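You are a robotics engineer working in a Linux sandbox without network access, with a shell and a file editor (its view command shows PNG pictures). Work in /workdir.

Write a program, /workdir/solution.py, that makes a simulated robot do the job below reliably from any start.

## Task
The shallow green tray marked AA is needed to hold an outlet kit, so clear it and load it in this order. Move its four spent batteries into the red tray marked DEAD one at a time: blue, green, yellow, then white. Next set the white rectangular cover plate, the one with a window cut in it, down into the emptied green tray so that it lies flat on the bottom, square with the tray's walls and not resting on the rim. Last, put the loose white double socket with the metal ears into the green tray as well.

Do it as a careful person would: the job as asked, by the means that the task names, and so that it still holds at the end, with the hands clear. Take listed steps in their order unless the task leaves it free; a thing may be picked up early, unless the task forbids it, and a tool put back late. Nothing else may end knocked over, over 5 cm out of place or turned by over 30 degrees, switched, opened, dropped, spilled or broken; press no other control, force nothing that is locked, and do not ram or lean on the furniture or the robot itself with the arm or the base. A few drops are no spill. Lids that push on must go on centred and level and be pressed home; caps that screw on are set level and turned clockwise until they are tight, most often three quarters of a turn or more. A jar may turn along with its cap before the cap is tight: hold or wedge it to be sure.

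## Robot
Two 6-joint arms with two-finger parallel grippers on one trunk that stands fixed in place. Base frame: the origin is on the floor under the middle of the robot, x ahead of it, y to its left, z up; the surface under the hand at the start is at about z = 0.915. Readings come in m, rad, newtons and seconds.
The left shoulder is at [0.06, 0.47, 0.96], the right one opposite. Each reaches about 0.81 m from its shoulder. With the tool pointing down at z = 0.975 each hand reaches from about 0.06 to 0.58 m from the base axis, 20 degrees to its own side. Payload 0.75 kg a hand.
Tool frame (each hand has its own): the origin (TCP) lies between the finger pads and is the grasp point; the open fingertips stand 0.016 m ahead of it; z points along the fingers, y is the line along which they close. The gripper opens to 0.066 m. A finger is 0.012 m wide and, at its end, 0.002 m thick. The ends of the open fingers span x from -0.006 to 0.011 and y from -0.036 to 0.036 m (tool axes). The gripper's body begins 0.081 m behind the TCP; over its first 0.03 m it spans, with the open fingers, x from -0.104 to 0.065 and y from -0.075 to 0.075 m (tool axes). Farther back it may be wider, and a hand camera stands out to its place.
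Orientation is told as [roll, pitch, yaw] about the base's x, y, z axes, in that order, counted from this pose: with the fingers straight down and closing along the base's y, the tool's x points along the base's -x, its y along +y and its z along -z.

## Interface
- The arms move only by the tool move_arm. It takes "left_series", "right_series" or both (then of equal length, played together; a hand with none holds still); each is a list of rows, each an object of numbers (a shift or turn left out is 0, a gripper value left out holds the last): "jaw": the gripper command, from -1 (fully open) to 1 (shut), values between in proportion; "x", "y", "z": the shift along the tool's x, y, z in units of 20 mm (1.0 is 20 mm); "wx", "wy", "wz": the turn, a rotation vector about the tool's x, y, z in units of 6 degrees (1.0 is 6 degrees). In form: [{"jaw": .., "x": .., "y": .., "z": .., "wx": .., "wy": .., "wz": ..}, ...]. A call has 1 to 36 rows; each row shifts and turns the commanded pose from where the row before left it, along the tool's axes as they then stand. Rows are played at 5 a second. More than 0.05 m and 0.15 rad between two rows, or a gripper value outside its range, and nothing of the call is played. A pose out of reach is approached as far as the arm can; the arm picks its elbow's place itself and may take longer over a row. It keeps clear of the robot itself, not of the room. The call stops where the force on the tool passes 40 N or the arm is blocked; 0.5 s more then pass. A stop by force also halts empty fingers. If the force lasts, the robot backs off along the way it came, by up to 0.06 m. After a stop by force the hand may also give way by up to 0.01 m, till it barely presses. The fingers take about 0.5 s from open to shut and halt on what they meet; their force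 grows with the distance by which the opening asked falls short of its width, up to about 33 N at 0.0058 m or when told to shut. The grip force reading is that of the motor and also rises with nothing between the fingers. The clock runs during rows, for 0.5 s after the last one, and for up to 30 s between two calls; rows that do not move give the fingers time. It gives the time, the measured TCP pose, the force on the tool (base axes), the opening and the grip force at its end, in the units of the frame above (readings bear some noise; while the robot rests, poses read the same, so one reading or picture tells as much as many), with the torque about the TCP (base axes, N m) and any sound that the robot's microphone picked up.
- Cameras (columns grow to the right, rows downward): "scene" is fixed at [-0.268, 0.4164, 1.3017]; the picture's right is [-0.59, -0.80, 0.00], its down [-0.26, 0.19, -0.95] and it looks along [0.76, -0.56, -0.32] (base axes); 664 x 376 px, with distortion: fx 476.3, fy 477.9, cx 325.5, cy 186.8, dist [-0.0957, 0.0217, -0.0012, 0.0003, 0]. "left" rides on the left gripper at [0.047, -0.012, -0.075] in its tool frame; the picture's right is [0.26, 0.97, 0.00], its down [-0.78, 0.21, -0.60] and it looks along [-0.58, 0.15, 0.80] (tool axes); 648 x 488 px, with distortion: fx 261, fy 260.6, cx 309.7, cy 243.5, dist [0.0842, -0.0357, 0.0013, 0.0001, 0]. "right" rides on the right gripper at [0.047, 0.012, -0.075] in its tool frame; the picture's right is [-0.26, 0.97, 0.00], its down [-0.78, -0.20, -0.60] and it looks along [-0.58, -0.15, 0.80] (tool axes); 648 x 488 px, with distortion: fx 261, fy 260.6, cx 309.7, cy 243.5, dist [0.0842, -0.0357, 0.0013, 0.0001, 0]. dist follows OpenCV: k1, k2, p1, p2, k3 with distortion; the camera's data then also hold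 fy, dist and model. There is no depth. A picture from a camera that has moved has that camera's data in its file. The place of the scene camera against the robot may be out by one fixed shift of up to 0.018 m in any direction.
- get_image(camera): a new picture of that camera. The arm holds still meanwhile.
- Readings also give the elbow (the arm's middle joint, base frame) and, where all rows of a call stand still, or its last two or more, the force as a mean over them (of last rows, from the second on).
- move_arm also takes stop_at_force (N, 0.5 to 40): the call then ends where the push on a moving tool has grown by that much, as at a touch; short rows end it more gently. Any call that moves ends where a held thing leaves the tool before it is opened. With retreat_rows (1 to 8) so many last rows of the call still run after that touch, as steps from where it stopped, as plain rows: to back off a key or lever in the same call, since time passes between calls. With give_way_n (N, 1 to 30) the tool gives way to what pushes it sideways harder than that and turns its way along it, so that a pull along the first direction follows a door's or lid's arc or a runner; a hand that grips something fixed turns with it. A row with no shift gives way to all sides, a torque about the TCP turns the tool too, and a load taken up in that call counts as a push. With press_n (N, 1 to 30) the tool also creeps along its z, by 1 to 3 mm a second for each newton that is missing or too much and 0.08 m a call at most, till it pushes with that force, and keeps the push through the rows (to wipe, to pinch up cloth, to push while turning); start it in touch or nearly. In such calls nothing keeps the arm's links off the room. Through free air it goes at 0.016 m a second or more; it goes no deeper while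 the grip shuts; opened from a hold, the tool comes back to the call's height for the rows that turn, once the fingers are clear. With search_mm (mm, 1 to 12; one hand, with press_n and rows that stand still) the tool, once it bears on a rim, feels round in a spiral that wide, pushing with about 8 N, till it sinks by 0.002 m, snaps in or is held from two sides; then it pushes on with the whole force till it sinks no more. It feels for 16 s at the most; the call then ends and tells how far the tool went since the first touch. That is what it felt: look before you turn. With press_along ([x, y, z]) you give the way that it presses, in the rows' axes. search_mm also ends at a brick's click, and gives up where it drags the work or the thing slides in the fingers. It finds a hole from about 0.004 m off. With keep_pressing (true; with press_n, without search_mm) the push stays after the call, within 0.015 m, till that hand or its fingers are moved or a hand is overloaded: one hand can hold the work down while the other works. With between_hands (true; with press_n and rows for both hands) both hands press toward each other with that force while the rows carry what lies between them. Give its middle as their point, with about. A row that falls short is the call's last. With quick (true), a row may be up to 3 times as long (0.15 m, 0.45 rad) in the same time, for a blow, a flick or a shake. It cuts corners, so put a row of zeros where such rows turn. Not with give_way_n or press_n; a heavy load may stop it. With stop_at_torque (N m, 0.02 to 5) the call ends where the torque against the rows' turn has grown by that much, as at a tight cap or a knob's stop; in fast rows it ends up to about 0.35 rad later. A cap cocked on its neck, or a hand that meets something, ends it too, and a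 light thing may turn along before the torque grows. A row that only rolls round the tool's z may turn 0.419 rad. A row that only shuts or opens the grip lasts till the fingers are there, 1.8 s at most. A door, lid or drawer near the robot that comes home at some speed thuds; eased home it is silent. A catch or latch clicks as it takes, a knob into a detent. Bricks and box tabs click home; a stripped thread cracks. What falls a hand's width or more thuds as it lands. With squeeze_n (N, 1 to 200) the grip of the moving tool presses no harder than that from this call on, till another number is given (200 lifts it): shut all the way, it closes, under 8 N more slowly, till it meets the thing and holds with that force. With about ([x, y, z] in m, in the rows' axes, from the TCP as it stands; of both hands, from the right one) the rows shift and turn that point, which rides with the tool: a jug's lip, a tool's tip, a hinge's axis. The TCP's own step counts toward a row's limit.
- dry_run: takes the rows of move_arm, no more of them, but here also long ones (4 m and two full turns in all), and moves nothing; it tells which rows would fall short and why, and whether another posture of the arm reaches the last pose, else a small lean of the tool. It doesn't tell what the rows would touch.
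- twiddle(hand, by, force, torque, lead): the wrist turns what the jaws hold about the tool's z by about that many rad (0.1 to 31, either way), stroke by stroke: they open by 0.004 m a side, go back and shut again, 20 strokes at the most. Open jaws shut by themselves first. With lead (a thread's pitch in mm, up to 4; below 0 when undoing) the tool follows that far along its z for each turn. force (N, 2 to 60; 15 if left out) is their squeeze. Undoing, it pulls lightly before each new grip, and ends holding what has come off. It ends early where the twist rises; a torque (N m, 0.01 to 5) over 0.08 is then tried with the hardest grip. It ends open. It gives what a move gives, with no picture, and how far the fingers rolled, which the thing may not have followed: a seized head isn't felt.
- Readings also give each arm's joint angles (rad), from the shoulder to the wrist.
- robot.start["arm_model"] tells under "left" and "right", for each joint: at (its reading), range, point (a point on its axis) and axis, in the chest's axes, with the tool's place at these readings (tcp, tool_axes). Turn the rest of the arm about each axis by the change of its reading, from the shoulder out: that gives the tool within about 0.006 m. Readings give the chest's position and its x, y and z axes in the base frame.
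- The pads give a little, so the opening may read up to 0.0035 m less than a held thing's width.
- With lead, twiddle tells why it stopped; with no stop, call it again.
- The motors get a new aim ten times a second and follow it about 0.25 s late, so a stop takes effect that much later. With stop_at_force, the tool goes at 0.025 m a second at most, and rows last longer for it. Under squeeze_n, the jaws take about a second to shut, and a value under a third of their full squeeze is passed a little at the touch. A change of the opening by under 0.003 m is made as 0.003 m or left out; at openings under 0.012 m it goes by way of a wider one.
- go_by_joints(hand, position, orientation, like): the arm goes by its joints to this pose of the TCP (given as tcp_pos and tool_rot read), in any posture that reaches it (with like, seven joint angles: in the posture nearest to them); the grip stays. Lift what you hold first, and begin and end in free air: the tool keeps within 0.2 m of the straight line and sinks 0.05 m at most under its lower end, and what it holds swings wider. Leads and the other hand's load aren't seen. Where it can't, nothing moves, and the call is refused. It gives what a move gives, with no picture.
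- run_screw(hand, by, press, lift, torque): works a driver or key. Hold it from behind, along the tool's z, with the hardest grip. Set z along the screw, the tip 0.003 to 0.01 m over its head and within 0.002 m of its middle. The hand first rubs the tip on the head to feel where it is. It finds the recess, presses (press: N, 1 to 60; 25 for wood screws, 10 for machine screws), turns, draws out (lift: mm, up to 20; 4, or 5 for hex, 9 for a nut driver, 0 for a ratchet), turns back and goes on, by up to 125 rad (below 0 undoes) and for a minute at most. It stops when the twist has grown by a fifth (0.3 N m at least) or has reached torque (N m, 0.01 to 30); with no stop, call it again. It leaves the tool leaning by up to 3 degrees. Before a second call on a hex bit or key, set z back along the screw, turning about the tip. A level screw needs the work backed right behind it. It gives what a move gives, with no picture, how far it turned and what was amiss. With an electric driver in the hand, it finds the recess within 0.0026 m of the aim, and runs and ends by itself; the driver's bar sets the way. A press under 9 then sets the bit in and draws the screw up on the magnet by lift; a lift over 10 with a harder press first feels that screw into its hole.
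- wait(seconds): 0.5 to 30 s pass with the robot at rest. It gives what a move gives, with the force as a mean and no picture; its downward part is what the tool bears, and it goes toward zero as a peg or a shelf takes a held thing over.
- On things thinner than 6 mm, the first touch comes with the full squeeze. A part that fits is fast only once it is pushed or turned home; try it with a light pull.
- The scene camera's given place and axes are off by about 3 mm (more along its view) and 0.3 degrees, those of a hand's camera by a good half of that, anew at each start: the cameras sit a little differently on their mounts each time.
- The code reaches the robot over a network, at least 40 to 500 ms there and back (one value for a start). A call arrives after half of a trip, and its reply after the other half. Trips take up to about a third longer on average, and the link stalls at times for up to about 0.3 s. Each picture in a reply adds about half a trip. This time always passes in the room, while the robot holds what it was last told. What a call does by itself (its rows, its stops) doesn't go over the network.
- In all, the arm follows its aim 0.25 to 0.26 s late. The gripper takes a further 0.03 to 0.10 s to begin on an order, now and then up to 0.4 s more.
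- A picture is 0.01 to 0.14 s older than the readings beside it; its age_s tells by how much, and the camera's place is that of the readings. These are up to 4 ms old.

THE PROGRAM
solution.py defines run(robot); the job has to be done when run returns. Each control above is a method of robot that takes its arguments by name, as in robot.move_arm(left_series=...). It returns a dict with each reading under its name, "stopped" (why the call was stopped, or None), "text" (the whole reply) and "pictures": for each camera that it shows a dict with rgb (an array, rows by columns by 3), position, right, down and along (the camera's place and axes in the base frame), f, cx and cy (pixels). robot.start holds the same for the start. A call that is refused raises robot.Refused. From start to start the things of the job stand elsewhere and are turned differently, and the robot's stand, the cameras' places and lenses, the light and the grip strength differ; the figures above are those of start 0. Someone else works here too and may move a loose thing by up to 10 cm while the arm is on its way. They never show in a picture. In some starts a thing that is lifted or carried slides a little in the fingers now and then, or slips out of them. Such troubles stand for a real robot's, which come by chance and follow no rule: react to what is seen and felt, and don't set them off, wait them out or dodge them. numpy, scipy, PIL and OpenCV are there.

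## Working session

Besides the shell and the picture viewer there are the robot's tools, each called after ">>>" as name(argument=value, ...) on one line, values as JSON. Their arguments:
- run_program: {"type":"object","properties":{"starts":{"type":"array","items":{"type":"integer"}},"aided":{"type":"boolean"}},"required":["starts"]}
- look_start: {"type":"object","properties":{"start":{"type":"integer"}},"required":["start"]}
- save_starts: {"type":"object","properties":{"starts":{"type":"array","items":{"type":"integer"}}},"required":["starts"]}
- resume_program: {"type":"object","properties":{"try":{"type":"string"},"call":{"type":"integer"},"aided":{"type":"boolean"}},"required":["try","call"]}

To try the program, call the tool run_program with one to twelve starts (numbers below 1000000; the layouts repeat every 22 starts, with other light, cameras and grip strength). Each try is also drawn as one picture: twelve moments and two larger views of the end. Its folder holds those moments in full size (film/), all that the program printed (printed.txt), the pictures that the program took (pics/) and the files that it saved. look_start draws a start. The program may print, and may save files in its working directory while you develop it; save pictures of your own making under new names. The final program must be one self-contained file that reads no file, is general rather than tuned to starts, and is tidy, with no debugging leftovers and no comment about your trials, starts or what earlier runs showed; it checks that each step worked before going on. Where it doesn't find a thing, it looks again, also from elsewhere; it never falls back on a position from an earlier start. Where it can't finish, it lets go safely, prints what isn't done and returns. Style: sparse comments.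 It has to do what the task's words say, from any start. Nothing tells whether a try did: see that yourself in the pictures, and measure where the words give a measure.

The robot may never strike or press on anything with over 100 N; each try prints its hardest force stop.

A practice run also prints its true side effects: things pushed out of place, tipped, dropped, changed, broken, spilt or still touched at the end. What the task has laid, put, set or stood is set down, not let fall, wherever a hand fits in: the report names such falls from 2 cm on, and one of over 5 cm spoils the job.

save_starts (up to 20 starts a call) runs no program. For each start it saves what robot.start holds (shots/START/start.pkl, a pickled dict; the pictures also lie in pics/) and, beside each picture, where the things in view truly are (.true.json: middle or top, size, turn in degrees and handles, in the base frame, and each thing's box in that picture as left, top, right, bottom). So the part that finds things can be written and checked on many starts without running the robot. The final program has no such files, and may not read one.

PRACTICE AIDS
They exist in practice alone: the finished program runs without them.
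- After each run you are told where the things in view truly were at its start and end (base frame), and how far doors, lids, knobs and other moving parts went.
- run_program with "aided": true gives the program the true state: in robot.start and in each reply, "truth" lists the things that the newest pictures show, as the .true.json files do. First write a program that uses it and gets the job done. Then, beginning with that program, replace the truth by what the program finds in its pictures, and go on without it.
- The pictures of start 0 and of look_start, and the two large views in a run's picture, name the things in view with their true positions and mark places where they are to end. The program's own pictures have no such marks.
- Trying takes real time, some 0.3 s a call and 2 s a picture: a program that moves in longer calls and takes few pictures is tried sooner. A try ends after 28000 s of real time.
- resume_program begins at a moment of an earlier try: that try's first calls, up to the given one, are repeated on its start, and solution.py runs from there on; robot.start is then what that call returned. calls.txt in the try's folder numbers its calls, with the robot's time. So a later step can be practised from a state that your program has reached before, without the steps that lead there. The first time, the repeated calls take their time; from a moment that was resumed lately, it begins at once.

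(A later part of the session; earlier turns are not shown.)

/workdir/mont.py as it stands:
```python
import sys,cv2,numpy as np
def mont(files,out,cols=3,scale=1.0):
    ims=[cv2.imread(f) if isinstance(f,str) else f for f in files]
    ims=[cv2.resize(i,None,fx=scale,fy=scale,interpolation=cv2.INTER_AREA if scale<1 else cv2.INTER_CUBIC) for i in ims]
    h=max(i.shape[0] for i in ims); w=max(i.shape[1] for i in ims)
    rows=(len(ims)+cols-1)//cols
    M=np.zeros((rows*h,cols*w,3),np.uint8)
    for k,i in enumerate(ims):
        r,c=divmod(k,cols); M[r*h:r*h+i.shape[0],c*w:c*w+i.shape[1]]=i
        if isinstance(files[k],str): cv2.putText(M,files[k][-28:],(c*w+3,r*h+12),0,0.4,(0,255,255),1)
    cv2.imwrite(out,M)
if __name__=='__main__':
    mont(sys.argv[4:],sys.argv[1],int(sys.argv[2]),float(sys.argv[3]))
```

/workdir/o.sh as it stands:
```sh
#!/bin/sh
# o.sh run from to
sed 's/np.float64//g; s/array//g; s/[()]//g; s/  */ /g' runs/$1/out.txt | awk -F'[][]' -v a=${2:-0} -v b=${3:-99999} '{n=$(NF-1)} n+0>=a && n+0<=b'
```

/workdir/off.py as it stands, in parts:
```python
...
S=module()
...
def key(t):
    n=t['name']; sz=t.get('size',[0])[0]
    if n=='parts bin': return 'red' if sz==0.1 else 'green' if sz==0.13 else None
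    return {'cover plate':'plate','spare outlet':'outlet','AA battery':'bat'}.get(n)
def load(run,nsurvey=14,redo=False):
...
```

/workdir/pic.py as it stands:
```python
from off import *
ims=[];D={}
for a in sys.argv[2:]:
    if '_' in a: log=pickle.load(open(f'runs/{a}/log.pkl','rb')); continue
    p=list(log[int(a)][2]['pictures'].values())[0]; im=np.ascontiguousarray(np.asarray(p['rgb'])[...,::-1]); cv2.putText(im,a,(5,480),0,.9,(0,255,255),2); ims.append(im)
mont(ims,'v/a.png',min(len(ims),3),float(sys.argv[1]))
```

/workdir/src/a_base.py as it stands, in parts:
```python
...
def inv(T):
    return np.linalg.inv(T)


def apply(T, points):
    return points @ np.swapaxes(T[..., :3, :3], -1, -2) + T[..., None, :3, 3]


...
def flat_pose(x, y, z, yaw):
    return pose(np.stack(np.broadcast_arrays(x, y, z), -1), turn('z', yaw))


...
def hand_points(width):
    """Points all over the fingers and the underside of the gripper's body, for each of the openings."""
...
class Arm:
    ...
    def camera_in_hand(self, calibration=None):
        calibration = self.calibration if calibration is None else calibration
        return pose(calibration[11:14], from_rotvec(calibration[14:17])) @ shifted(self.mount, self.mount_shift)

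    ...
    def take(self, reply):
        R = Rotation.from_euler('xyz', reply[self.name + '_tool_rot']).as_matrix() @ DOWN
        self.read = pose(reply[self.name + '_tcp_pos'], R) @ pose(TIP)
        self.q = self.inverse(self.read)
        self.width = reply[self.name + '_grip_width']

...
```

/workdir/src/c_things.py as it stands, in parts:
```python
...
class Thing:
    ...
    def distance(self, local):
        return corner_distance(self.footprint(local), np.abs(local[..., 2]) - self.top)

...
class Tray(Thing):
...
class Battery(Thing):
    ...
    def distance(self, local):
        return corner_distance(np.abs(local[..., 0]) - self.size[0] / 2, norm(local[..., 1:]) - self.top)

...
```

>>> run_program(starts=[3,21,1,2,4,6,7,9], aided=true)

```text
start 3: the program ran to its end; ended at 703 s after 306 calls; force stops 0; side effects: none; picture: runs/011_start3/film.png
truly, at the start (base frame, m): AA battery middle [0.512, -0.114, 0.926], turned -92.0 degrees; parts bin middle [0.393, 0.091, 0.935], turned -17.0 degrees; AA battery middle [0.484, -0.113, 0.926], turned -92.0 degrees; AA battery middle [0.456, -0.112, 0.926], turned -92.0 degrees; AA battery middle [0.428, -0.111, 0.926], turned -92.0 degrees; cover plate middle [0.341, -0.326, 0.917], turned -102.0 degrees; aa bin top [0.472, -0.113, 0.919], turned 178.0 degrees; spare outlet middle [0.328, -0.142, 0.928], turned 99.0 degrees; parts bin middle [0.472, -0.113, 0.926], turned 178.0 degrees; battery pack middle [0.61, 0.45, 0.941], turned -90.0 degrees; outlet tester middle [0.581, -0.217, 0.933], turned -70.0 degrees; voltage pen power key middle [0.572, 0.26, 0.937], slid to -0.0 (shut 0.0, open 0.003); nine volt battery middle [0.58, -0.34, 0.923], turned -90.0 degrees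; voltage pen middle [0.576, 0.207, 0.925], turned -86.0 degrees; shade carton middle [0.66, 0.735, 1.065], turned -90.0 degrees; plaid scarf middle [0.663, 0.744, 1.094], its own corners [[0.548, 0.876, 0.918], [0.541, 0.612, 0.92], [0.769, 0.607, 0.918], [0.763, 0.84, 0.918]], 31% lying open
truly, at the end (base frame, m): 
truly, parts that move: voltage pen power key slides from 0 (shut) to 3 (open) mm: -0 at the start, -0 to -0 on the way, -0 at the end; battery tester slider slides from 0 (shut) to 24 (open) mm: -0 at the start, -0 to -0 on the way, -0 at the end; smoke alarm test button slides from 0 (shut) to 3 (open) mm: -0 at the start, -0 to -0 on the way, -0 at the end; label printer print key slides from 0 (shut) to 3 (open) mm: -0 at the start, -0 to -0 on the way, -0 at the end; label printer word dial turns from 0 (shut) to 140 (open) degrees: 0 at the start, 0 to 0 on the way, 0 at the end; label printer switch turns from -7 (shut) to 7 (open) degrees: -7 at the start, -7 to -7 on the way, -7 at the end
STOPPED stopped in row 6 (right hand): the held thing left the tool; the comma [175]
Trying again: the socket is not in the fingers. [175]
Giving up: the socket is nowhere to be seen. [305]
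Not done: socket into the green tray. [305]
real 1251 s, cpu 100 s

start 21: the program ran to its end; ended at 582 s after 212 calls; force stops 0; side effects: none; picture: runs/011_start21/film.png
truly, at the start (base frame, m): AA battery middle [0.439, -0.185, 0.926], turned 19.0 degrees; parts bin middle [0.389, 0.154, 0.935], turned 53.0 degrees; AA battery middle [0.448, -0.212, 0.926], turned 19.0 degrees; AA battery middle [0.457, -0.238, 0.926], turned 19.0 degrees; AA battery middle [0.466, -0.265, 0.926], turned 19.0 degrees; cover plate middle [0.456, -0.371, 0.917], turned 74.0 degrees; aa bin top [0.453, -0.223, 0.919], turned -71.0 degrees; spare outlet middle [0.394, -0.023, 0.928], turned -166.0 degrees; parts bin middle [0.453, -0.223, 0.926], turned -71.0 degrees; battery pack middle [0.66, 0.45, 0.941], turned -90.0 degrees; outlet tester middle [0.631, -0.217, 0.933], turned -70.0 degrees; nine volt battery middle [0.63, -0.34, 0.923], turned -90.0 degrees; voltage pen middle [0.626, 0.207, 0.925], turned -86.0 degrees; shade carton middle [0.71, 0.735, 1.065], turned -90.0 degrees; plaid scarf middle [0.713, 0.744, 1.094], its own corners [[0.598, 0.876, 0.918], [0.591, 0.612, 0.92], [0.819, 0.607, 0.918], [0.813, 0.84, 0.918]], 31% lying open; battery tester slider middle [0.67, -0.112, 0.942], slid to -0.0 (shut 0.0, open 0.024)
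truly, at the end (base frame, m): AA battery middle [0.489, -0.053, 0.922], turned 89.0 degrees; parts bin middle [0.389, 0.153, 0.935], turned 53.0 degrees; AA battery middle [0.448, -0.212, 0.926], turned 19.0 degrees; AA battery middle [0.457, -0.238, 0.926], turned 19.0 degrees; AA battery middle [0.466, -0.265, 0.926], turned 19.0 degrees; cover plate middle [0.456, -0.371, 0.917], turned 74.0 degrees; aa bin top [0.453, -0.223, 0.919], turned -71.0 degrees; spare outlet middle [0.394, -0.023, 0.928], turned -166.0 degrees; parts bin middle [0.453, -0.223, 0.926], turned -71.0 degrees; battery pack middle [0.66, 0.45, 0.941], turned -90.0 degrees; nine volt battery middle [0.63, -0.34, 0.923], turned -90.0 degrees; splicing stand middle [0.66, -0.49, 0.932], turned -10.0 degrees
truly, parts that move: battery tester slider slides from 0 (shut) to 24 (open) mm: -0 at the start, -0 to -0 on the way, -0 at the end; label printer print key slides from 0 (shut) to 3 (open) mm: -0 at the start, -0 to -0 on the way, -0 at the end; voltage pen power key slides from 0 (shut) to 3 (open) mm: -0 at the start, -0 to -0 on the way, -0 at the end; smoke alarm test button slides from 0 (shut) to 3 (open) mm: -0 at the start, -0 to -0 on the way, -0 at the end; label printer word dial turns from 0 (shut) to 140 (open) degrees: 0 at the start, 0 to 0 on the way, 0 at the end; label printer switch turns from -7 (shut) to 7 (open) degrees: -7 at the start, -7 to -7 on the way, -7 at the end
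ue battery. [172]
Trying again: the fingers did not get round the blue battery. [184]
Trying again: the fingers did not get round the blue battery. [198]
Trying again: the fingers did not get round the blue battery. [210]
Giving up: the blue battery could not be put into the red tray. [210]
Not done: blue battery into the red tray, green battery into the red tray, yellow battery into the red tray, white battery into the red tray, cover plate into the green tray, socket into the green tray. [210]
real 998 s, cpu 93 s

start 1: the program ran to its end; ended at 414 s after 198 calls; force stops 0; side effects: none; picture: runs/011_start1/film.png
truly, at the start (base frame, m): AA battery middle [0.387, -0.073, 0.926], turned 119.0 degrees; parts bin middle [0.415, 0.195, 0.935], turned -16.0 degrees; AA battery middle [0.412, -0.06, 0.926], turned 119.0 degrees; AA battery middle [0.436, -0.046, 0.926], turned 119.0 degrees; AA battery middle [0.461, -0.032, 0.926], turned 119.0 degrees; cover plate middle [0.482, -0.211, 0.917], turned -37.0 degrees; aa bin top [0.422, -0.053, 0.919], turned 29.0 degrees; spare outlet middle [0.311, 0.096, 0.928], turned 78.0 degrees; parts bin middle [0.422, -0.053, 0.926], turned 29.0 degrees; nine volt battery middle [0.58, -0.19, 0.923], turned -90.0 degrees; outlet tester middle [0.581, -0.067, 0.933], turned -70.0 degrees; wiring box middle [0.59, 0.2, 0.95], turned -5.0 degrees; battery tester slider middle [0.62, 0.038, 0.942], slid to -0.0 (shut 0.0, open 0.024); splicing stand middle [0.61, -0.34, 0.932], turned -10.0 degrees; battery tester middle [0.63, 0.08, 0.93], turned -90.0 degrees; smoke alarm test button middle [0.67, -0.23, 0.945], slid to -0.0 (shut 0.0, open 0.003)
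truly, at the end (base frame, m): AA battery middle [0.406, 0.172, 0.926], turned 159.0 degrees; parts bin middle [0.415, 0.195, 0.935], turned -16.0 degrees; AA battery middle [0.444, 0.183, 0.932], turned 82.0 degrees; AA battery middle [0.408, 0.192, 0.926], turned 158.0 degrees; cover plate middle [0.423, -0.055, 0.921], turned -60.0 degrees; aa bin top [0.422, -0.053, 0.919], turned 29.0 degrees; spare outlet middle [0.422, -0.056, 0.937], turned -77.0 degrees; parts bin middle [0.422, -0.053, 0.926], turned 29.0 degrees; splicing stand middle [0.61, -0.34, 0.932], turned -10.0 degrees; warm white light bulb middle [0.657, -0.486, 0.942], turned -90.0 degrees; wiring box middle [0.59, 0.2, 0.95], turned -5.0 degrees; parts bin middle [0.66, -0.52, 0.93], turned -90.0 degrees; nine volt battery middle [0.58, -0.19, 0.923], turned -90.0 degrees
truly, parts that move: battery tester slider slides from 0 (shut) to 24 (open) mm: -0 at the start, -0 to -0 on the way, -0 at the end; smoke alarm test button slides from 0 (shut) to 3 (open) mm: -0 at the start, -0 to -0 on the way, -0 at the end; label printer print key slides from 0 (shut) to 3 (open) mm: -0 at the start, -0 to -0 on the way, -0 at the end; label printer lid turns from 0 (shut) to 100 (open) degrees: -0 at the start, -0 to -0 on the way, -0 at the end; voltage pen power key slides from 0 (shut) to 3 (open) mm: -0 at the start, -0 to -0 on the way, -0 at the end; label printer word dial turns from 0 (shut) to 140 (open) degrees: 0 at the start, 0 to 0 on the way, 0 at the end
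STOPPED stopped in row 7 (left hand): the held thing left the tool; the comman [168]
Trying again: the socket is not in the fingers. [168]
All done. [197]
real 801 s, cpu 68 s

start 2: the program ran to its end; ended at 413 s after 178 calls; force stops 0; side effects: none; picture: runs/011_start2/film.png
truly, at the start (base frame, m): AA battery middle [0.413, 0.146, 0.926], turned 26.0 degrees; parts bin middle [0.4, 0.261, 0.935], turned 173.0 degrees; AA battery middle [0.425, 0.121, 0.926], turned 26.0 degrees; AA battery middle [0.437, 0.095, 0.926], turned 26.0 degrees; AA battery middle [0.449, 0.07, 0.926], turned 26.0 degrees; cover plate middle [0.302, -0.163, 0.917], turned 161.0 degrees; aa bin top [0.431, 0.11, 0.919], turned -64.0 degrees; spare outlet middle [0.251, 0.103, 0.928], turned -155.0 degrees; parts bin middle [0.431, 0.11, 0.926], turned -64.0 degrees; wiring box middle [0.54, 0.25, 0.95], turned -5.0 degrees; outlet tester middle [0.531, -0.017, 0.933], turned -70.0 degrees; nine volt battery middle [0.53, -0.14, 0.923], turned -90.0 degrees; battery tester slider middle [0.57, 0.088, 0.942], slid to -0.0 (shut 0.0, open 0.024); battery tester middle [0.58, 0.13, 0.93], turned -90.0 degrees; voltage pen middle [0.526, 0.407, 0.925], turned -86.0 degrees; smoke alarm test button middle [0.62, -0.18, 0.945], slid to -0.0 (shut 0.0, open 0.003)
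truly, at the end (base frame, m): parts bin middle [0.4, 0.261, 0.935], turned 173.0 degrees; AA battery middle [0.408, 0.245, 0.926], turned -8.0 degrees; AA battery middle [0.402, 0.267, 0.926], turned -8.0 degrees; AA battery middle [0.395, 0.233, 0.926], turned 172.0 degrees; cover plate middle [0.436, 0.11, 0.921], turned -154.0 degrees; aa bin top [0.431, 0.109, 0.919], turned -65.0 degrees; spare outlet middle [0.43, 0.11, 0.937], turned -170.0 degrees; parts bin middle [0.431, 0.109, 0.926], turned -65.0 degrees; voltage pen power key middle [0.522, 0.46, 0.937], slid to -0.0 (shut 0.0, open 0.003); voltage pen middle [0.526, 0.407, 0.925], turned -86.0 degrees; wiring box middle [0.54, 0.25, 0.95], turned -5.0 degrees; warm white light bulb middle [0.607, -0.436, 0.942], turned -90.0 degrees; splicing stand middle [0.56, -0.29, 0.932], turned -10.0 degrees; parts bin middle [0.61, -0.47, 0.93], turned -90.0 degrees; daylight bulb middle [0.613, -0.504, 0.942], turned -90.0 degrees; label printer print key middle [0.67, 0.32, 0.967], slid to -0.0 (shut 0.0, open 0.003)
truly, parts that move: battery tester slider slides from 0 (shut) to 24 (open) mm: -0 at the start, -0 to -0 on the way, -0 at the end; smoke alarm test button slides from 0 (shut) to 3 (open) mm: -0 at the start, -0 to -0 on the way, -0 at the end; voltage pen power key slides from 0 (shut) to 3 (open) mm: -0 at the start, -0 to -0 on the way, -0 at the end; label printer print key slides from 0 (shut) to 3 (open) mm: -0 at the start, -0 to -0 on the way, -0 at the end; label printer word dial turns from 0 (shut) to 140 (open) degrees: 0 at the start, 0 to 0 on the way, 0 at the end; label printer switch turns from -7 (shut) to 7 (open) degrees: -7 at the start, -7 to -7 on the way, -7 at the end
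All done. [177]
real 799 s, cpu 58 s

start 4: the program ran to its end; ended at 312 s after 117 calls; force stops 0; side effects: none; picture: runs/011_start4/film.png
truly, at the start (base frame, m): AA battery middle [0.488, -0.011, 0.926], turned -96.0 degrees; parts bin middle [0.308, 0.193, 0.935], turned -92.0 degrees; AA battery middle [0.46, -0.008, 0.926], turned -96.0 degrees; AA battery middle [0.432, -0.006, 0.926], turned -96.0 degrees; AA battery middle [0.404, -0.003, 0.926], turned -96.0 degrees; cover plate middle [0.276, -0.258, 0.917], turned -139.0 degrees; aa bin top [0.448, -0.008, 0.919], turned 174.0 degrees; spare outlet middle [0.268, 0.066, 0.928], turned -53.0 degrees; parts bin middle [0.448, -0.008, 0.926], turned 174.0 degrees; wiring box middle [0.54, 0.15, 0.95], turned -5.0 degrees; outlet tester middle [0.531, -0.117, 0.933], turned -70.0 degrees; nine volt battery middle [0.53, -0.24, 0.923], turned -90.0 degrees; battery tester slider middle [0.57, -0.012, 0.942], slid to -0.0 (shut 0.0, open 0.024); voltage pen middle [0.526, 0.307, 0.925], turned -86.0 degrees; battery tester middle [0.58, 0.03, 0.93], turned -90.0 degrees; voltage pen power key middle [0.522, 0.36, 0.937], slid to -0.0 (shut 0.0, open 0.003)
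truly, at the end (base frame, m): AA battery middle [0.488, -0.011, 0.926], turned -96.0 degrees; parts bin middle [0.308, 0.193, 0.935], turned -92.0 degrees; AA battery middle [0.46, -0.008, 0.926], turned -96.0 degrees; AA battery middle [0.432, -0.006, 0.926], turned -96.0 degrees; AA battery middle [0.404, -0.003, 0.926], turned -96.0 degrees; cover plate middle [0.276, -0.258, 0.917], turned -139.0 degrees; aa bin top [0.448, -0.008, 0.919], turned 174.0 degrees; spare outlet middle [0.268, 0.066, 0.928], turned -53.0 degrees; parts bin middle [0.448, -0.008, 0.926], turned 174.0 degrees; splicing stand middle [0.56, -0.39, 0.932], turned -10.0 degrees; warm white light bulb middle [0.607, -0.536, 0.942], turned -90.0 degrees; nine volt battery middle [0.53, -0.24, 0.923], turned -90.0 degrees; parts bin middle [0.61, -0.57, 0.93], turned -90.0 degrees; smoke alarm test button middle [0.62, -0.28, 0.945], slid to -0.0 (shut 0.0, open 0.003); daylight bulb middle [0.613, -0.604, 0.942], turned -90.0 degrees; wiring box middle [0.54, 0.15, 0.95], turned -5.0 degrees
truly, parts that move: battery tester slider slides from 0 (shut) to 24 (open) mm: -0 at the start, -0 to -0 on the way, -0 at the end; voltage pen power key slides from 0 (shut) to 3 (open) mm: -0 at the start, -0 to -0 on the way, -0 at the end; label printer print key slides from 0 (shut) to 3 (open) mm: -0 at the start, -0 to -0 on the way, -0 at the end; smoke alarm test button slides from 0 (shut) to 3 (open) mm: -0 at the start, -0 to -0 on the way, -0 at the end; label printer word dial turns from 0 (shut) to 140 (open) degrees: 0 at the start, 0 to 0 on the way, 0 at the end; label printer switch turns from -7 (shut) to 7 (open) degrees: -7 at the start, -7 to -7 on the way, -7 at the end
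e blue battery has moved. [91]
Trying again: the blue battery has moved. [97]
Trying again: the blue battery has moved. [103]
Trying again: the blue battery has moved. [109]
Trying again: the blue battery has moved. [115]
Giving up: the blue battery could not be put into the red tray. [115]
Not done: blue battery into the red tray, green battery into the red tray, yellow battery into the red tray, white battery into the red tray, cover plate into the green tray, socket into the green tray. [115]
real 626 s, cpu 113 s

start 6: the program ran to its end; ended at 499 s after 206 calls; force stops 0; side effects: none; picture: runs/011_start6/film.png
truly, at the start (base frame, m): AA battery middle [0.43, 0.123, 0.926], turned 90.0 degrees; parts bin middle [0.368, 0.303, 0.935], turned 132.0 degrees; AA battery middle [0.458, 0.123, 0.926], turned 90.0 degrees; AA battery middle [0.486, 0.123, 0.926], turned 90.0 degrees; AA battery middle [0.514, 0.123, 0.926], turned 90.0 degrees; cover plate middle [0.444, -0.119, 0.917], turned 121.0 degrees; aa bin top [0.47, 0.124, 0.919], turned 0.0 degrees; spare outlet middle [0.287, -0.033, 0.928], turned -172.0 degrees; parts bin middle [0.47, 0.124, 0.926], turned 0.0 degrees; wiring box middle [0.59, 0.2, 0.95], turned -5.0 degrees; voltage pen middle [0.576, 0.357, 0.925], turned -86.0 degrees; warm white light bulb middle [0.657, -0.486, 0.942], turned -90.0 degrees; voltage pen power key middle [0.572, 0.41, 0.937], slid to -0.0 (shut 0.0, open 0.003); splicing stand middle [0.61, -0.34, 0.932], turned -10.0 degrees; battery tester slider middle [0.62, 0.038, 0.942], slid to -0.0 (shut 0.0, open 0.024); parts bin middle [0.66, -0.52, 0.93], turned -90.0 degrees
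truly, at the end (base frame, m): parts bin middle [0.37, 0.304, 0.935], turned 132.0 degrees; AA battery middle [0.36, 0.313, 0.926], turned 130.0 degrees; cover plate middle [0.477, 0.122, 0.921], turned -91.0 degrees; aa bin top [0.476, 0.121, 0.919], turned -1.0 degrees; spare outlet middle [0.476, 0.122, 0.937], turned -103.0 degrees; parts bin middle [0.476, 0.121, 0.926], turned -1.0 degrees; voltage pen middle [0.576, 0.357, 0.925], turned -86.0 degrees; splicing stand middle [0.61, -0.34, 0.932], turned -10.0 degrees; battery pack middle [0.61, 0.6, 0.941], turned -90.0 degrees; warm white light bulb middle [0.657, -0.486, 0.942], turned -90.0 degrees; wiring box middle [0.59, 0.2, 0.95], turned -5.0 degrees
truly, parts that move: voltage pen power key slides from 0 (shut) to 3 (open) mm: -0 at the start, -0 to -0 on the way, -0 at the end; battery tester slider slides from 0 (shut) to 24 (open) mm: -0 at the start, -0 to -0 on the way, -0 at the end; label printer print key slides from 0 (shut) to 3 (open) mm: -0 at the start, -0 to -0 on the way, -0 at the end; smoke alarm test button slides from 0 (shut) to 3 (open) mm: -0 at the start, -0 to -0 on the way, -0 at the end; label printer switch turns from -7 (shut) to 7 (open) degrees: -7 at the start, -7 to -7 on the way, -7 at the end; label printer word dial turns from 0 (shut) to 140 (open) degrees: 0 at the start, 0 to 0 on the way, 0 at the end
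STOPPED stopped in row 6 (left hand): the held thing left the tool; the comman [181]
Trying again: the socket is not in the fingers. [181]
All done. [205]
real 933 s, cpu 79 s

start 7: the program ran to its end; ended at 438 s after 204 calls; force stops 0; side effects: none; picture: runs/011_start7/film.png
truly, at the start (base frame, m): AA battery middle [0.359, -0.024, 0.926], turned 87.0 degrees; parts bin middle [0.387, 0.124, 0.935], turned -139.0 degrees; AA battery middle [0.387, -0.026, 0.926], turned 87.0 degrees; AA battery middle [0.415, -0.028, 0.926], turned 87.0 degrees; AA battery middle [0.443, -0.029, 0.926], turned 87.0 degrees; cover plate middle [0.326, -0.203, 0.917], turned -144.0 degrees; aa bin top [0.399, -0.026, 0.919], turned -3.0 degrees; spare outlet middle [0.277, 0.139, 0.928], turned 173.0 degrees; parts bin middle [0.399, -0.026, 0.926], turned -3.0 degrees; outlet tester middle [0.531, -0.117, 0.933], turned -70.0 degrees; wiring box middle [0.54, 0.15, 0.95], turned -5.0 degrees; nine volt battery middle [0.53, -0.24, 0.923], turned -90.0 degrees; battery tester slider middle [0.57, -0.012, 0.942], slid to -0.0 (shut 0.0, open 0.024); voltage pen middle [0.526, 0.307, 0.925], turned -86.0 degrees; battery tester middle [0.58, 0.03, 0.93], turned -90.0 degrees; smoke alarm test button middle [0.62, -0.28, 0.945], slid to -0.0 (shut 0.0, open 0.003)
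truly, at the end (base frame, m): parts bin middle [0.386, 0.122, 0.935], turned -139.0 degrees; AA battery middle [0.364, 0.091, 0.926], turned 130.0 degrees; AA battery middle [0.409, 0.127, 0.926], turned 130.0 degrees; AA battery middle [0.392, 0.113, 0.926], turned 131.0 degrees; cover plate middle [0.4, -0.028, 0.921], turned 87.0 degrees; aa bin top [0.399, -0.026, 0.919], turned -4.0 degrees; spare outlet middle [0.4, -0.028, 0.937], turned 75.0 degrees; parts bin middle [0.399, -0.026, 0.926], turned -4.0 degrees; voltage pen middle [0.526, 0.307, 0.925], turned -86.0 degrees; splicing stand middle [0.56, -0.39, 0.932], turned -10.0 degrees; warm white light bulb middle [0.607, -0.536, 0.942], turned -90.0 degrees; nine volt battery middle [0.53, -0.24, 0.923], turned -90.0 degrees; parts bin middle [0.61, -0.57, 0.93], turned -90.0 degrees; smoke alarm test button middle [0.62, -0.28, 0.945], slid to -0.0 (shut 0.0, open 0.003); daylight bulb middle [0.613, -0.604, 0.942], turned -90.0 degrees; wiring box middle [0.54, 0.15, 0.95], turned -5.0 degrees
truly, parts that move: battery tester slider slides from 0 (shut) to 24 (open) mm: -0 at the start, -0 to -0 on the way, -0 at the end; smoke alarm test button slides from 0 (shut) to 3 (open) mm: -0 at the start, -0 to -0 on the way, -0 at the end; label printer print key slides from 0 (shut) to 3 (open) mm: -0 at the start, -0 to -0 on the way, -0 at the end; voltage pen power key slides from 0 (shut) to 3 (open) mm: -0 at the start, -0 to -0 on the way, -0 at the end; label printer word dial turns from 0 (shut) to 140 (open) degrees: 0 at the start, 0 to 0 on the way, 0 at the end; label printer switch turns from -7 (shut) to 7 (open) degrees: -7 at the start, -7 to -7 on the way, -7 at the end
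Trying again: the cover plate has moved. [138]
STOPPED stopped in row 6 (left hand): the held thing left the tool; the comman [176]
Trying again: the socket is not in the fingers. [176]
All done. [203]
real 864 s, cpu 82 s

start 9: the program ran to its end; ended at 386 s after 193 calls; force stops 0; side effects: none; picture: runs/011_start9/film.png
truly, at the start (base frame, m): AA battery middle [0.398, -0.072, 0.926], turned 92.0 degrees; parts bin middle [0.311, 0.078, 0.935], turned 155.0 degrees; AA battery middle [0.426, -0.071, 0.926], turned 92.0 degrees; AA battery middle [0.454, -0.07, 0.926], turned 92.0 degrees; AA battery middle [0.482, -0.069, 0.926], turned 92.0 degrees; cover plate middle [0.351, -0.27, 0.917], turned -34.0 degrees; aa bin top [0.438, -0.07, 0.919], turned 2.0 degrees; spare outlet middle [0.303, -0.051, 0.928], turned 174.0 degrees; parts bin middle [0.438, -0.07, 0.926], turned 2.0 degrees; outlet tester middle [0.531, -0.217, 0.933], turned -70.0 degrees; wiring box middle [0.54, 0.05, 0.95], turned -5.0 degrees; battery tester slider middle [0.57, -0.112, 0.942], slid to -0.0 (shut 0.0, open 0.024); voltage pen middle [0.526, 0.207, 0.925], turned -86.0 degrees; nine volt battery middle [0.53, -0.34, 0.923], turned -90.0 degrees; voltage pen power key middle [0.522, 0.26, 0.937], slid to -0.0 (shut 0.0, open 0.003); battery tester middle [0.58, -0.07, 0.93], turned -90.0 degrees
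truly, at the end (base frame, m): parts bin middle [0.31, 0.076, 0.935], turned 155.0 degrees; AA battery middle [0.334, 0.088, 0.926], turned 148.0 degrees; AA battery middle [0.304, 0.088, 0.926], turned 152.0 degrees; AA battery middle [0.335, 0.057, 0.933], turned 64.0 degrees; cover plate middle [0.448, -0.07, 0.921], turned -86.0 degrees; aa bin top [0.448, -0.07, 0.919], turned 4.0 degrees; spare outlet middle [0.448, -0.07, 0.937], turned 107.0 degrees; parts bin middle [0.448, -0.07, 0.926], turned 4.0 degrees; nine volt battery middle [0.53, -0.34, 0.923], turned -90.0 degrees; battery pack middle [0.56, 0.45, 0.941], turned -90.0 degrees; splicing stand middle [0.56, -0.49, 0.932], turned -10.0 degrees; outlet tester middle [0.531, -0.217, 0.933], turned -70.0 degrees; smoke alarm test button middle [0.62, -0.38, 0.945], slid to -0.0 (shut 0.0, open 0.003); voltage pen middle [0.526, 0.207, 0.925], turned -86.0 degrees; warm white light bulb middle [0.607, -0.636, 0.942], turned -90.0 degrees; smoke alarm middle [0.65, -0.38, 0.93], turned -90.0 degrees
truly, parts that move: battery tester slider slides from 0 (shut) to 24 (open) mm: -0 at the start, -0 to -0 on the way, -0 at the end; voltage pen power key slides from 0 (shut) to 3 (open) mm: -0 at the start, -0 to -0 on the way, -0 at the end; smoke alarm test button slides from 0 (shut) to 3 (open) mm: -0 at the start, -0 to -0 on the way, -0 at the end; label printer print key slides from 0 (shut) to 3 (open) mm: -0 at the start, -0 to -0 on the way, -0 at the end; label printer word dial turns from 0 (shut) to 140 (open) degrees: 0 at the start, 0 to 0 on the way, 0 at the end; label printer switch turns from -7 (shut) to 7 (open) degrees: -7 at the start, -7 to -7 on the way, -7 at the end
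All done. [192]
real 751 s, cpu 66 s
```

```bash
cd /workdir && for s in 3 1 6 7 2 9; do echo "== $s"; ./o.sh 011_start$s | grep -A7 "#pick socket" | grep -v "#view\|#find\|^--\|Trying" | cut -c1-110; done; python3 - <<'E'
import pickle,numpy as np
from off import key
for s,c in ((3,175),(1,168),(6,181),(7,176)):
    log=pickle.load(open(f'runs/011_start{s}/log.pkl','rb')); h='right' if s==3 else 'left'
    for i in range(c-2,c+5):
        k,a,o=log[i]
        if 'left_tcp_pos' in o and i<=c: print(s,i,len(a[h+'_series']),round(o['time'],1),o[h+'_tcp_pos'],o[h+'_grip_width'],o[h+'_grip_force'])
        for t in o.get('truth',[]):
            if key(t)=='outlet' and k=='get_image': print('   ',i,t['centre'],t['yaw'],t.get('tilt'))
print(log[c][2]['stopped'])
E
```

```text
== 3
#pick socket right 0.3 w 0.034 0.052 lean 5 [[-1. -0.6 -0.1 0.03 1. -0.03]] [165]
#follow socket 1.0 1.0 [0.5 0.1 0. ] [168]
#near [-0.6 -0.1 2. ] [171]
#lower 0 [-0.7 -0. -0.5] [-0.1 0. -0.3] [172]
#closed 0.0331 [-0.3 0.1 -0.8] [173]
STOPPED stopped in row 6 right hand: the held thing left the tool; the comma [175]
== 1
#pick socket left 3.1 w 0.034 0.052 lean 16 [[-1. 0.51 0.33 0.42 1. 0.1 ]] [159]
#follow socket 1.0 1.0 [-0.5 0.5 0. ] [163]
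#near [-0.7 -0.4 0.5] [165]
#lower 0 [-1.2 0. -0.4] [-0.2 -0.2 -0.1] [166]
#closed 0.0336 [-1.4 0.6 -0.9] [167]
STOPPED stopped in row 7 left hand: the held thing left the tool; the comman [168]
#pick socket left 4.0 w 0.034 0.0516 lean 20 [[-1. 0.77 -0.44 -0.23 0.95 -0.76]] [172]
#follow socket 1.0 0.98 [ 0. -0.6 0. ] [176]
#near [ 0.1 -1.5 -0.6] [178]
#lower 0 [ 1. -0.6 -0.3] [-0.1 -0.3 -0.1] [180]
#closed 0.0335 [ 1.3 0.3 -2.9] [181]
#held 0.81 1.0 [-0.2 -0.4 -1.6] [-0. 0.2 1. ] [185]
== 6
#pick socket left 0.3 w 0.034 0.052 lean 8 [[-1. 0.31 0.18 0. 1. 0.05]] [173]
#follow socket 1.0 0.92 [0.1 0.3 0. ] [176]
#near [-0.3 0.2 0.3] [178]
#lower 0 [-0.1 -0.6 0.8] [-0. -0. -0.] [179]
#closed 0.0332 [ 0.3 -0.3 0.9] [180]
STOPPED stopped in row 6 left hand: the held thing left the tool; the comman [181]
#pick socket left 0.3 w 0.034 0.052 lean 8 [[-1. 0.99 0.18 -0. 1. 0.05]] [185]
#follow socket 1.0 0.92 [0.2 0.1 0. ] [188]
#near [-0.1 0.3 0.6] [190]
#lower 0 [0.3 0.8 0.6] [0.4 0. 0. ] [191]
#closed 0.0332 [0.6 0.4 0.9] [192]
#held 0.78 0.0 [-0.2 0.3 -0.7] [-0.1 0.7 0. ] [195]
== 7
#pick socket left 3.6 w 0.034 0.0478 lean 21 [[ 1. 0.46 -0.46 -0.22 0.39 -1. ]] [166]
#follow socket 1.0 0.99 [0.3 0.3 0. ] [170]
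#near [-0.1 -1.2 -1.5] [173]
#lower 0 [ 0.3 -0.7 -0. ] [-0.4 -0.2 0.1] [174]
#closed 0.0336 [ 0.2 -0.7 -0.1] [175]
STOPPED stopped in row 6 left hand: the held thing left the tool; the comman [176]
#pick socket left 3.4 w 0.034 0.0478 lean 19 [[ 1. 0.78 -0.41 -0.21 0.4 -1. ]] [181]
#follow socket 1.0 0.99 [-0.3 0.1 0. ] [185]
#near [ 1.2 0.3 -0.1] [187]
#lower 0 [ 0.6 1. -1. ] [ 0.1 -0.2 0.1] [188]
#closed 0.0336 [ 0.1 0.9 -1.4] [189]
#held 0.81 1.0 [ 0.9 0.4 -1.3] [ 0.1 -1.1 0.9] [192]
== 2
#pick socket left 2.0 w 0.034 0.0492 lean 11 [[ 1. 0.24 -0.22 -0.38 0.6 -0.68]] [156]
#follow socket 1.0 1.0 [-0.3 -0.1 0. ] [159]
#near [ 1.9 -0.1 1.2] [161]
#lower 0 [ 0.4 0. -0.8] [ 0.2 -0.1 -0.2] [163]
#closed 0.0339 [-0.2 0.9 -2.4] [164]
#held 0.84 0.96 [-0.7 -0.5 -1.1] [0.4 1.9 0.2] [167]
== 9
#pick socket right 0.4 w 0.034 0.052 lean 9 [[-1. -0.53 -0.19 0.04 1. -0.01]] [170]
#follow socket 1.0 1.0 [0. 0.1 0. ] [173]
#near [-0.1 -0.3 0.1] [175]
#lower 0 [ 0. 0.3 -1.5] [-0.2 0. 0.2] [176]
#closed 0.0331 [-0.3 1.2 -1.9] [177]
#held 0.75 0.9 [ 0.7 0.4 -0.7] [-0. 0.1 0.1] [181]
3 173 3 386.2 [0.3289, -0.1356, 0.9374] 0.0331 21.8
3 174 7 388.5 [0.3286, -0.1362, 0.9822] 0.0331 22.6
3 175 6 390.9 [0.2802, -0.1402, 1.0031] 0.0 4.6
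1 166 4 347.8 [0.3082, 0.1009, 0.9434] 0.0518 0.0
1 167 3 349.8 [0.3081, 0.1014, 0.943] 0.0336 23.0
1 168 7 353.2 [0.3072, 0.1005, 0.9923] 0.0 11.0
    172 [0.314, 0.089, 0.928] 57.0 0
6 179 4 435.2 [0.2904, -0.029, 0.9378] 0.0524 0.0
6 180 3 437.1 [0.2908, -0.0287, 0.9379] 0.0332 24.8
6 181 8 439.5 [0.2909, -0.0293, 0.9666] 0.0019 0.1
    185 [0.285, -0.034, 0.928] -173.0 0
7 174 4 374.6 [0.2735, 0.125, 0.9379] 0.048 0.0
7 175 3 376.2 [0.2734, 0.125, 0.9378] 0.0336 23.1
7 176 11 379.0 [0.2739, 0.1248, 0.983] 0.0 10.6
stopped in row 6 (left hand): the held thing left the tool; the commanded pose is now the measured one
```

```bash
cd /workdir && ./o.sh 011_start4 30 46 | cut -c1-120 | grep -v "green bat\|yellow\|white"; ./o.sh 011_start21 30 100 | cut -c1-120| grep -v "green \|yellow\|white\|socket\|plate\|#view" | head -50; python3 pic.py 0.7 011_start4 34 37 43
```

```text
#calibration 0.21680167434379302 [31]
#view right [4.2, 2.7] [ 0.433 -0.031 1.001] [31]
#find green tray 1.0, 1.0, [ 0.4473, -0.0085, 0.926 ], 174.7, 0.0 [33]
#find blue battery 1.0, 1.0, [ 0.4876, -0.0114, 0.926 ], 84.8, 0.0 [33]
#pick blue battery left 6.5 w 0.014 0.0193 lean 25 [[-1. 0.16 0.45 -0.52 -0.82 0.25]] [33]
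#follow blue battery 1.0 0.0 [0.3 0.1 0. ] [37]
Trying again: the blue battery has moved. [37]
#view left [3.4, 4.1] [0.402 0.011 1.008] [37]
#find green tray 1.0, 0.78, [ 0.4483, -0.008 , 0.926 ], 174.7, 0.0 [40]
#find blue battery 1.0, 0.97, [ 0.4886, -0.0122, 0.926 ], 85.1, 0.0 [40]
#pick blue battery left 6.6 w 0.014 0.0195 lean 26 [[-1. 0.43 0.48 -0.49 -0.79 0.41]] [40]
#follow blue battery 1.0 0.0 [-0.5 0.9 0. ] [43]
Trying again: the blue battery has moved. [43]
#view left [3.4, 4.0] [0.399 0.01 1.009] [43]
#find green tray 1.0, 0.78, [ 0.4484, -0.0092, 0.926 ], 173.6, 0.0 [46]
#find blue battery 1.0, 1.0, [ 0.4888, -0.012 , 0.926 ], 85.0, 0.0 [46]
#pick blue battery left 6.6 w 0.014 0.0196 lean 26 [[-1. 0.19 0.49 -0.48 -0.77 0.35]] [46]
#calibration 0.23138906168199655 [31]
#find blue battery 1.0, 1.0, [ 0.4396, -0.1882, 0.926 ], 18.6, 0.0 [34]
#pick blue battery right 10.0 w 0.014 0.0197 lean 11 [[-1. -1. -0.22 0.16 -0.75 0.07]] [34]
#follow blue battery 1.0 1.0 [-0.6 0.5 0. ] [37]
#near [-0.5 0.5 -1.7] [39]
#lower 0 [-0.2 0.2 0. ] [0.1 0.1 0.2] [40]
#closed 0.0126 [ 0.6 -0.1 0.1] [41]
#held 0.63 1.0 [ 0.3 0.4 -0.5] [-0.1 0.7 -0.1] [44]
#find red tray 1.0, 1.0, [0.3902, 0.1553, 0.935 ], 53.4, 0.0 [44]
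#place red tray [0.387 0.1609 0.9287] 135.7 lean 45 [44]
#held 0.64 1.0 [-0.9 0.4 0. ] [0. 0.1 0.1] [46]
#follow red tray 0.32 1.0 [-2.1 -4.3 0. ] [46]
#near [ 2.3 0.8 11.6] [52]
Trying again: the blue battery would not go down. [53]
#held 0.64 1.0 [ 0.6 -0.1 -1.1] [-0.1 -0.1 -0. ] [55]
#find red tray 0.91, 0.85, [0.3889, 0.1531, 0.935 ], 52.5, 0.0 [55]
#place red tray [0.3856 0.1594 0.926 ] 135.1 lean 43 [55]
#held 0.64 1.0 [-0.3 0.2 0.5] [-0. -0.4 0.3] [57]
#follow red tray 0.37 1.0 [-1. -2. 0.] [57]
#near [ 2.7 0.4 13.6] [58]
Trying again: the blue battery would not go down. [59]
#held 0.65 1.0 [ 0.4 -0.2 -0.5] [-0.3 -1. -0.4] [61]
#find red tray 1.0, 1.0, [0.3897, 0.1545, 0.935 ], 53.3, 0.0 [61]
#place red tray [0.4065 0.1657 0.9275] 136.3 lean 48 [61]
#held 0.65 1.0 [-0. 0.3 -0.1] [-0.1 0. 0.7] [63]
#follow red tray 0.35 0.43 [-0.7 -1.1 0. ] [63]
Trying again: the red tray has moved. [63]
#place None [ 0.4981 -0.0554 0.9215] 88.6 lean 20 [63]
#held 0.65 1.0 [-0.2 -0.2 -0.3] [ 0.2 -0.4 -1. ] [67]
#near [-0.9 0.1 -1.9] [69]
#lower 1.0 [-0.5 0.6 0.7] [ 0.1 -0.1 -0.1] [70]
#find blue battery 0.91, 0.92, [ 0.4877, -0.0549, 0.922 ], 90.5, 0.0 [75]
#pick blue battery left 4.7 w 0.014 0.0284 lean 34 [[-1. 0.68 0.66 -0.6 0.49 0.15]] [75]
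#follow blue battery 1.0 0.96 [ 1.7 -1.8 0. ] [79]
#near [-0.6 -0.2 0.7] [81]
#lower 0 [-0.4 -0.5 4.3] [-0.3 -0.3 -0. ] [82]
#lower 3.0 [-0.5 -0.5 4.3] [-0.5 -0.3 -0. ] [83]
#lower 6.0 [-0.4 -0.5 4.4] [-0.7 -0.4 -0.2] [84]
Trying again: the fingers did not get round the blue battery. [85]
#find blue battery 1.0, 1.0, [ 0.4885, -0.0559, 0.922 ], 88.8, 0.0 [89]
#pick blue battery left 4.8 w 0.014 0.0308 lean 34 [[-1. 0.07 0.63 -0.69 0.83 0.19]] [89]
#follow blue battery 1.0 0.97 [ 0.8 -0.6 0. ] [93]
#near [-0.4 -0.1 0.3] [95]
#lower 0 [-0.1 -0.2 5.1] [-0.2 -0.2 0.1] [96]
#lower 3.0 [ 0. -0.5 5.1] [-0.5 -0.3 -0.3] [97]
#lower 6.0 [ 0.3 -0.6 5.1] [-0.8 -0.5 -0.2] [98]
Trying again: the fingers did not get round the blue battery. [99]Traceback (most recent call last):
  File "/workdir/pic.py", line 5, in <module>
    p=list(log[int(a)][2]['pictures'].values())[0]; im=np.ascontiguousarray(np.asarray(p['rgb'])[...,::-1]); cv2.putText(im,a,(5,480),0,.9,(0,255,255),2); ims.append(im)
      ~~~~~~~~~~~~~~~~~~~~~~~~~~~~~~~~~~~~~~~~~^^^
IndexError: list index out of range
```

View /workdir/v/a.png

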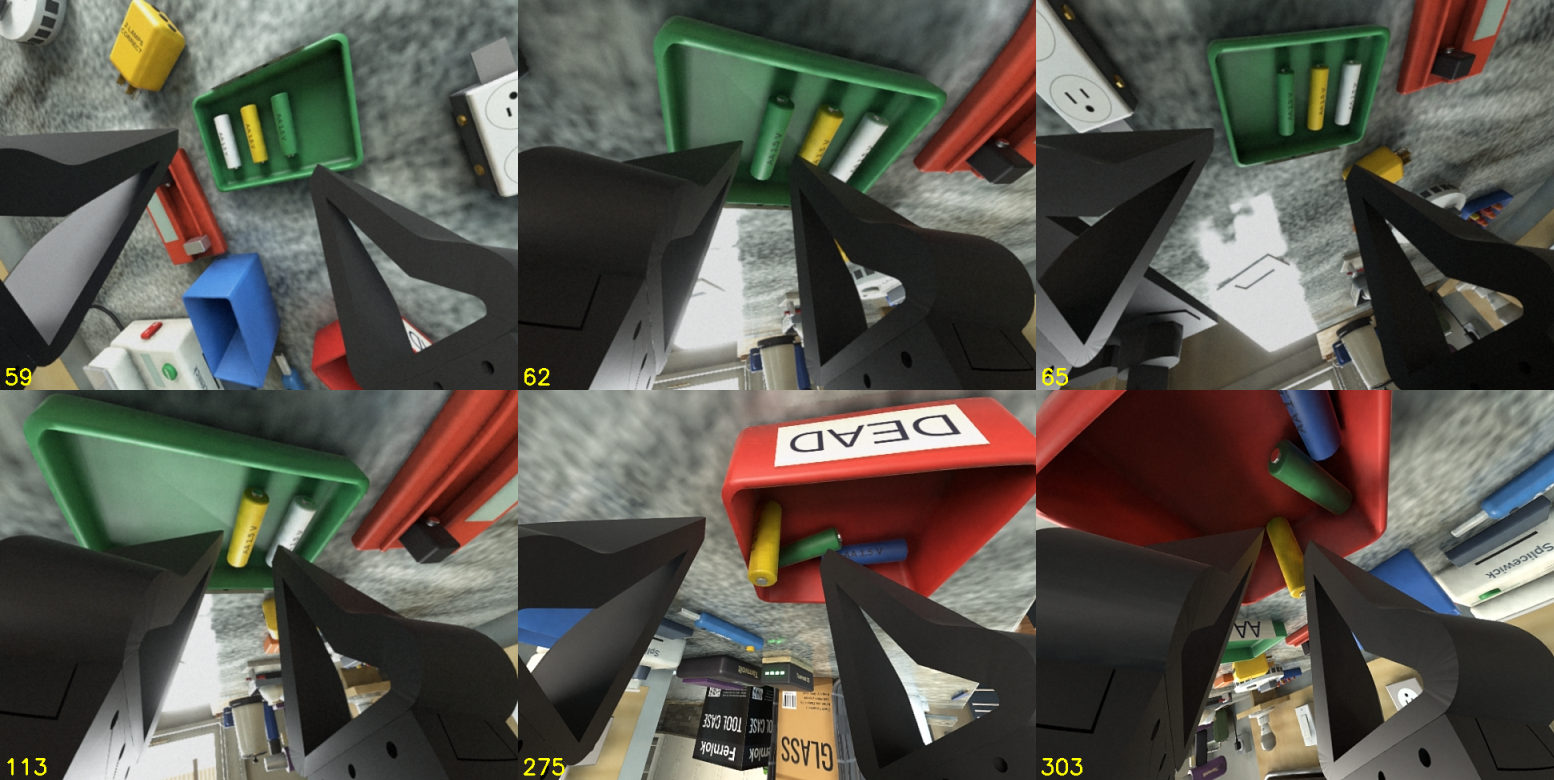

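```bash
cd /workdir && export OMP_NUM_THREADS=1 && cat > pic.py <<'E'
from off import *
ims=[]
for a in sys.argv[2:]:
    if '_' in a: log=pickle.load(open(f'runs/{a}/log.pkl','rb')); continue
    c=min((i for i,l in enumerate(log) if l[0]=='get_image'),key=lambda i:abs(i-int(a)))
    p=list(log[c][2]['pictures'].values())[0]; im=np.ascontiguousarray(np.asarray(p['rgb'])[...,::-1]); cv2.putText(im,str(c),(5,480),0,.9,(0,255,255),2); ims.append(im)
mont(ims,'v/a.png',min(len(ims),3),float(sys.argv[1]))
E
python3 pic.py 0.7 011_start4 37 011_start21 57 93
cat > t18.py <<'E'
from off import *
np.set_printoptions(precision=3,suppress=True,linewidth=160)
arms,views,log=load('011_start21')
for c,a in ((52,1),(58,1),(84,0),(98,0),(171,0),(183,0),(197,0),(209,0)):
    arm=arms[a]; arm.take(log[c][2]); H=arm.pose
    print(c,'tip',H[:3,3],'up in tool',H[2,:3],'cam z',(H@arm.camera_in_hand())[2,3].round(4),'F',log[c][2][arm.name+'_ft_force'],'M',log[c][2][arm.name+'_ft_torque'],arm.width)
    if a==1:
        R=S.flat_pose(.389,.154,.935,np.radians(53)); tr=S.Tray('r','red',(.1,.09,.04))
        P=S.hand_points(arm.width); d=tr.distance(S.apply(S.inv(R)@H,P)); k=np.argsort(d)[:2]; print('   nearest',d[k],P[k])
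        print('   rim in hand',S.apply(S.inv(H)@R,np.array([[-.048,y,.02] for y in (-.04,0,.04)])).tolist().__repr__()[:0],S.apply(S.inv(H)@R,np.array([[-.048,y,.02] for y in (-.04,0,.04)])).ravel())
    else:
        P=S.hand_points(arm.width); z=S.apply(H,P)[:,2]; k=np.argsort(z)[:1]; print('   lowest',z[k],P[k])
E
python3 t18.py
```

```text
cal 0.23138906168199655
52 tip [0.388 0.162 0.943] up in tool [-0.008 -0.725 -0.688] cam z 1.0 F [-2.8, -7.9, 6.6] M [-0.18, 0.06, 0.19] 0.0124
   nearest [0.001 0.002] [[ 0.018  0.03  -0.05 ]
 [-0.023  0.03  -0.05 ]]
   rim in hand  [ 0.045  0.028 -0.048  0.005  0.028 -0.047 -0.035  0.028 -0.046]
58 tip [0.387 0.162 0.943] up in tool [-0.136 -0.693 -0.708] cam z 0.9966 F [3.9, 7.7, 13.2] M [-0.9, 0.19, 0.01] 0.0124
   nearest [0.001 0.003] [[ 0.018  0.03  -0.05 ]
 [ 0.013  0.026 -0.042]]
   rim in hand  [ 0.044  0.025 -0.05   0.004  0.029 -0.046 -0.035  0.033 -0.043]
84 tip [ 0.489 -0.056  0.925] up in tool [-0.488  0.303 -0.818] cam z 0.975 F [-13.7, 16.4, 7.7] M [-0.04, 0.11, 0.02] 0.0282
   lowest [0.918] [[ 0.005 -0.017  0.   ]]
98 tip [ 0.49  -0.055  0.926] up in tool [-0.463  0.344 -0.817] cam z 0.9766 F [7.8, -6.8, 18.1] M [0.64, 0.64, -0.2] 0.0313
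   lowest [0.918] [[ 0.005 -0.018  0.   ]]
171 tip [ 0.492 -0.057  0.926] up in tool [-0.45   0.35  -0.822] cam z 0.9773 F [8.6, -10.5, 17.7] M [0.67, 0.58, -0.11] 0.0292
   lowest [0.918] [[ 0.005 -0.017  0.   ]]
183 tip [ 0.492 -0.054  0.925] up in tool [-0.509  0.283 -0.813] cam z 0.974 F [10.1, -9.9, 16.7] M [0.61, 0.55, -0.2] 0.0292
   lowest [0.918] [[ 0.005 -0.017  0.   ]]
197 tip [ 0.49  -0.058  0.926] up in tool [-0.517  0.285 -0.807] cam z 0.9736 F [-2.5, 3.0, 11.5] M [0.47, 0.52, -0.18] 0.0311
   lowest [0.918] [[ 0.005 -0.018  0.   ]]
209 tip [ 0.491 -0.056  0.927] up in tool [ 0.48  -0.303 -0.823] cam z 1.0252 F [10.7, -8.5, 18.3] M [0.53, 0.63, -0.23] 0.0323
   lowest [0.919] [[-0.005  0.019  0.   ]]
```

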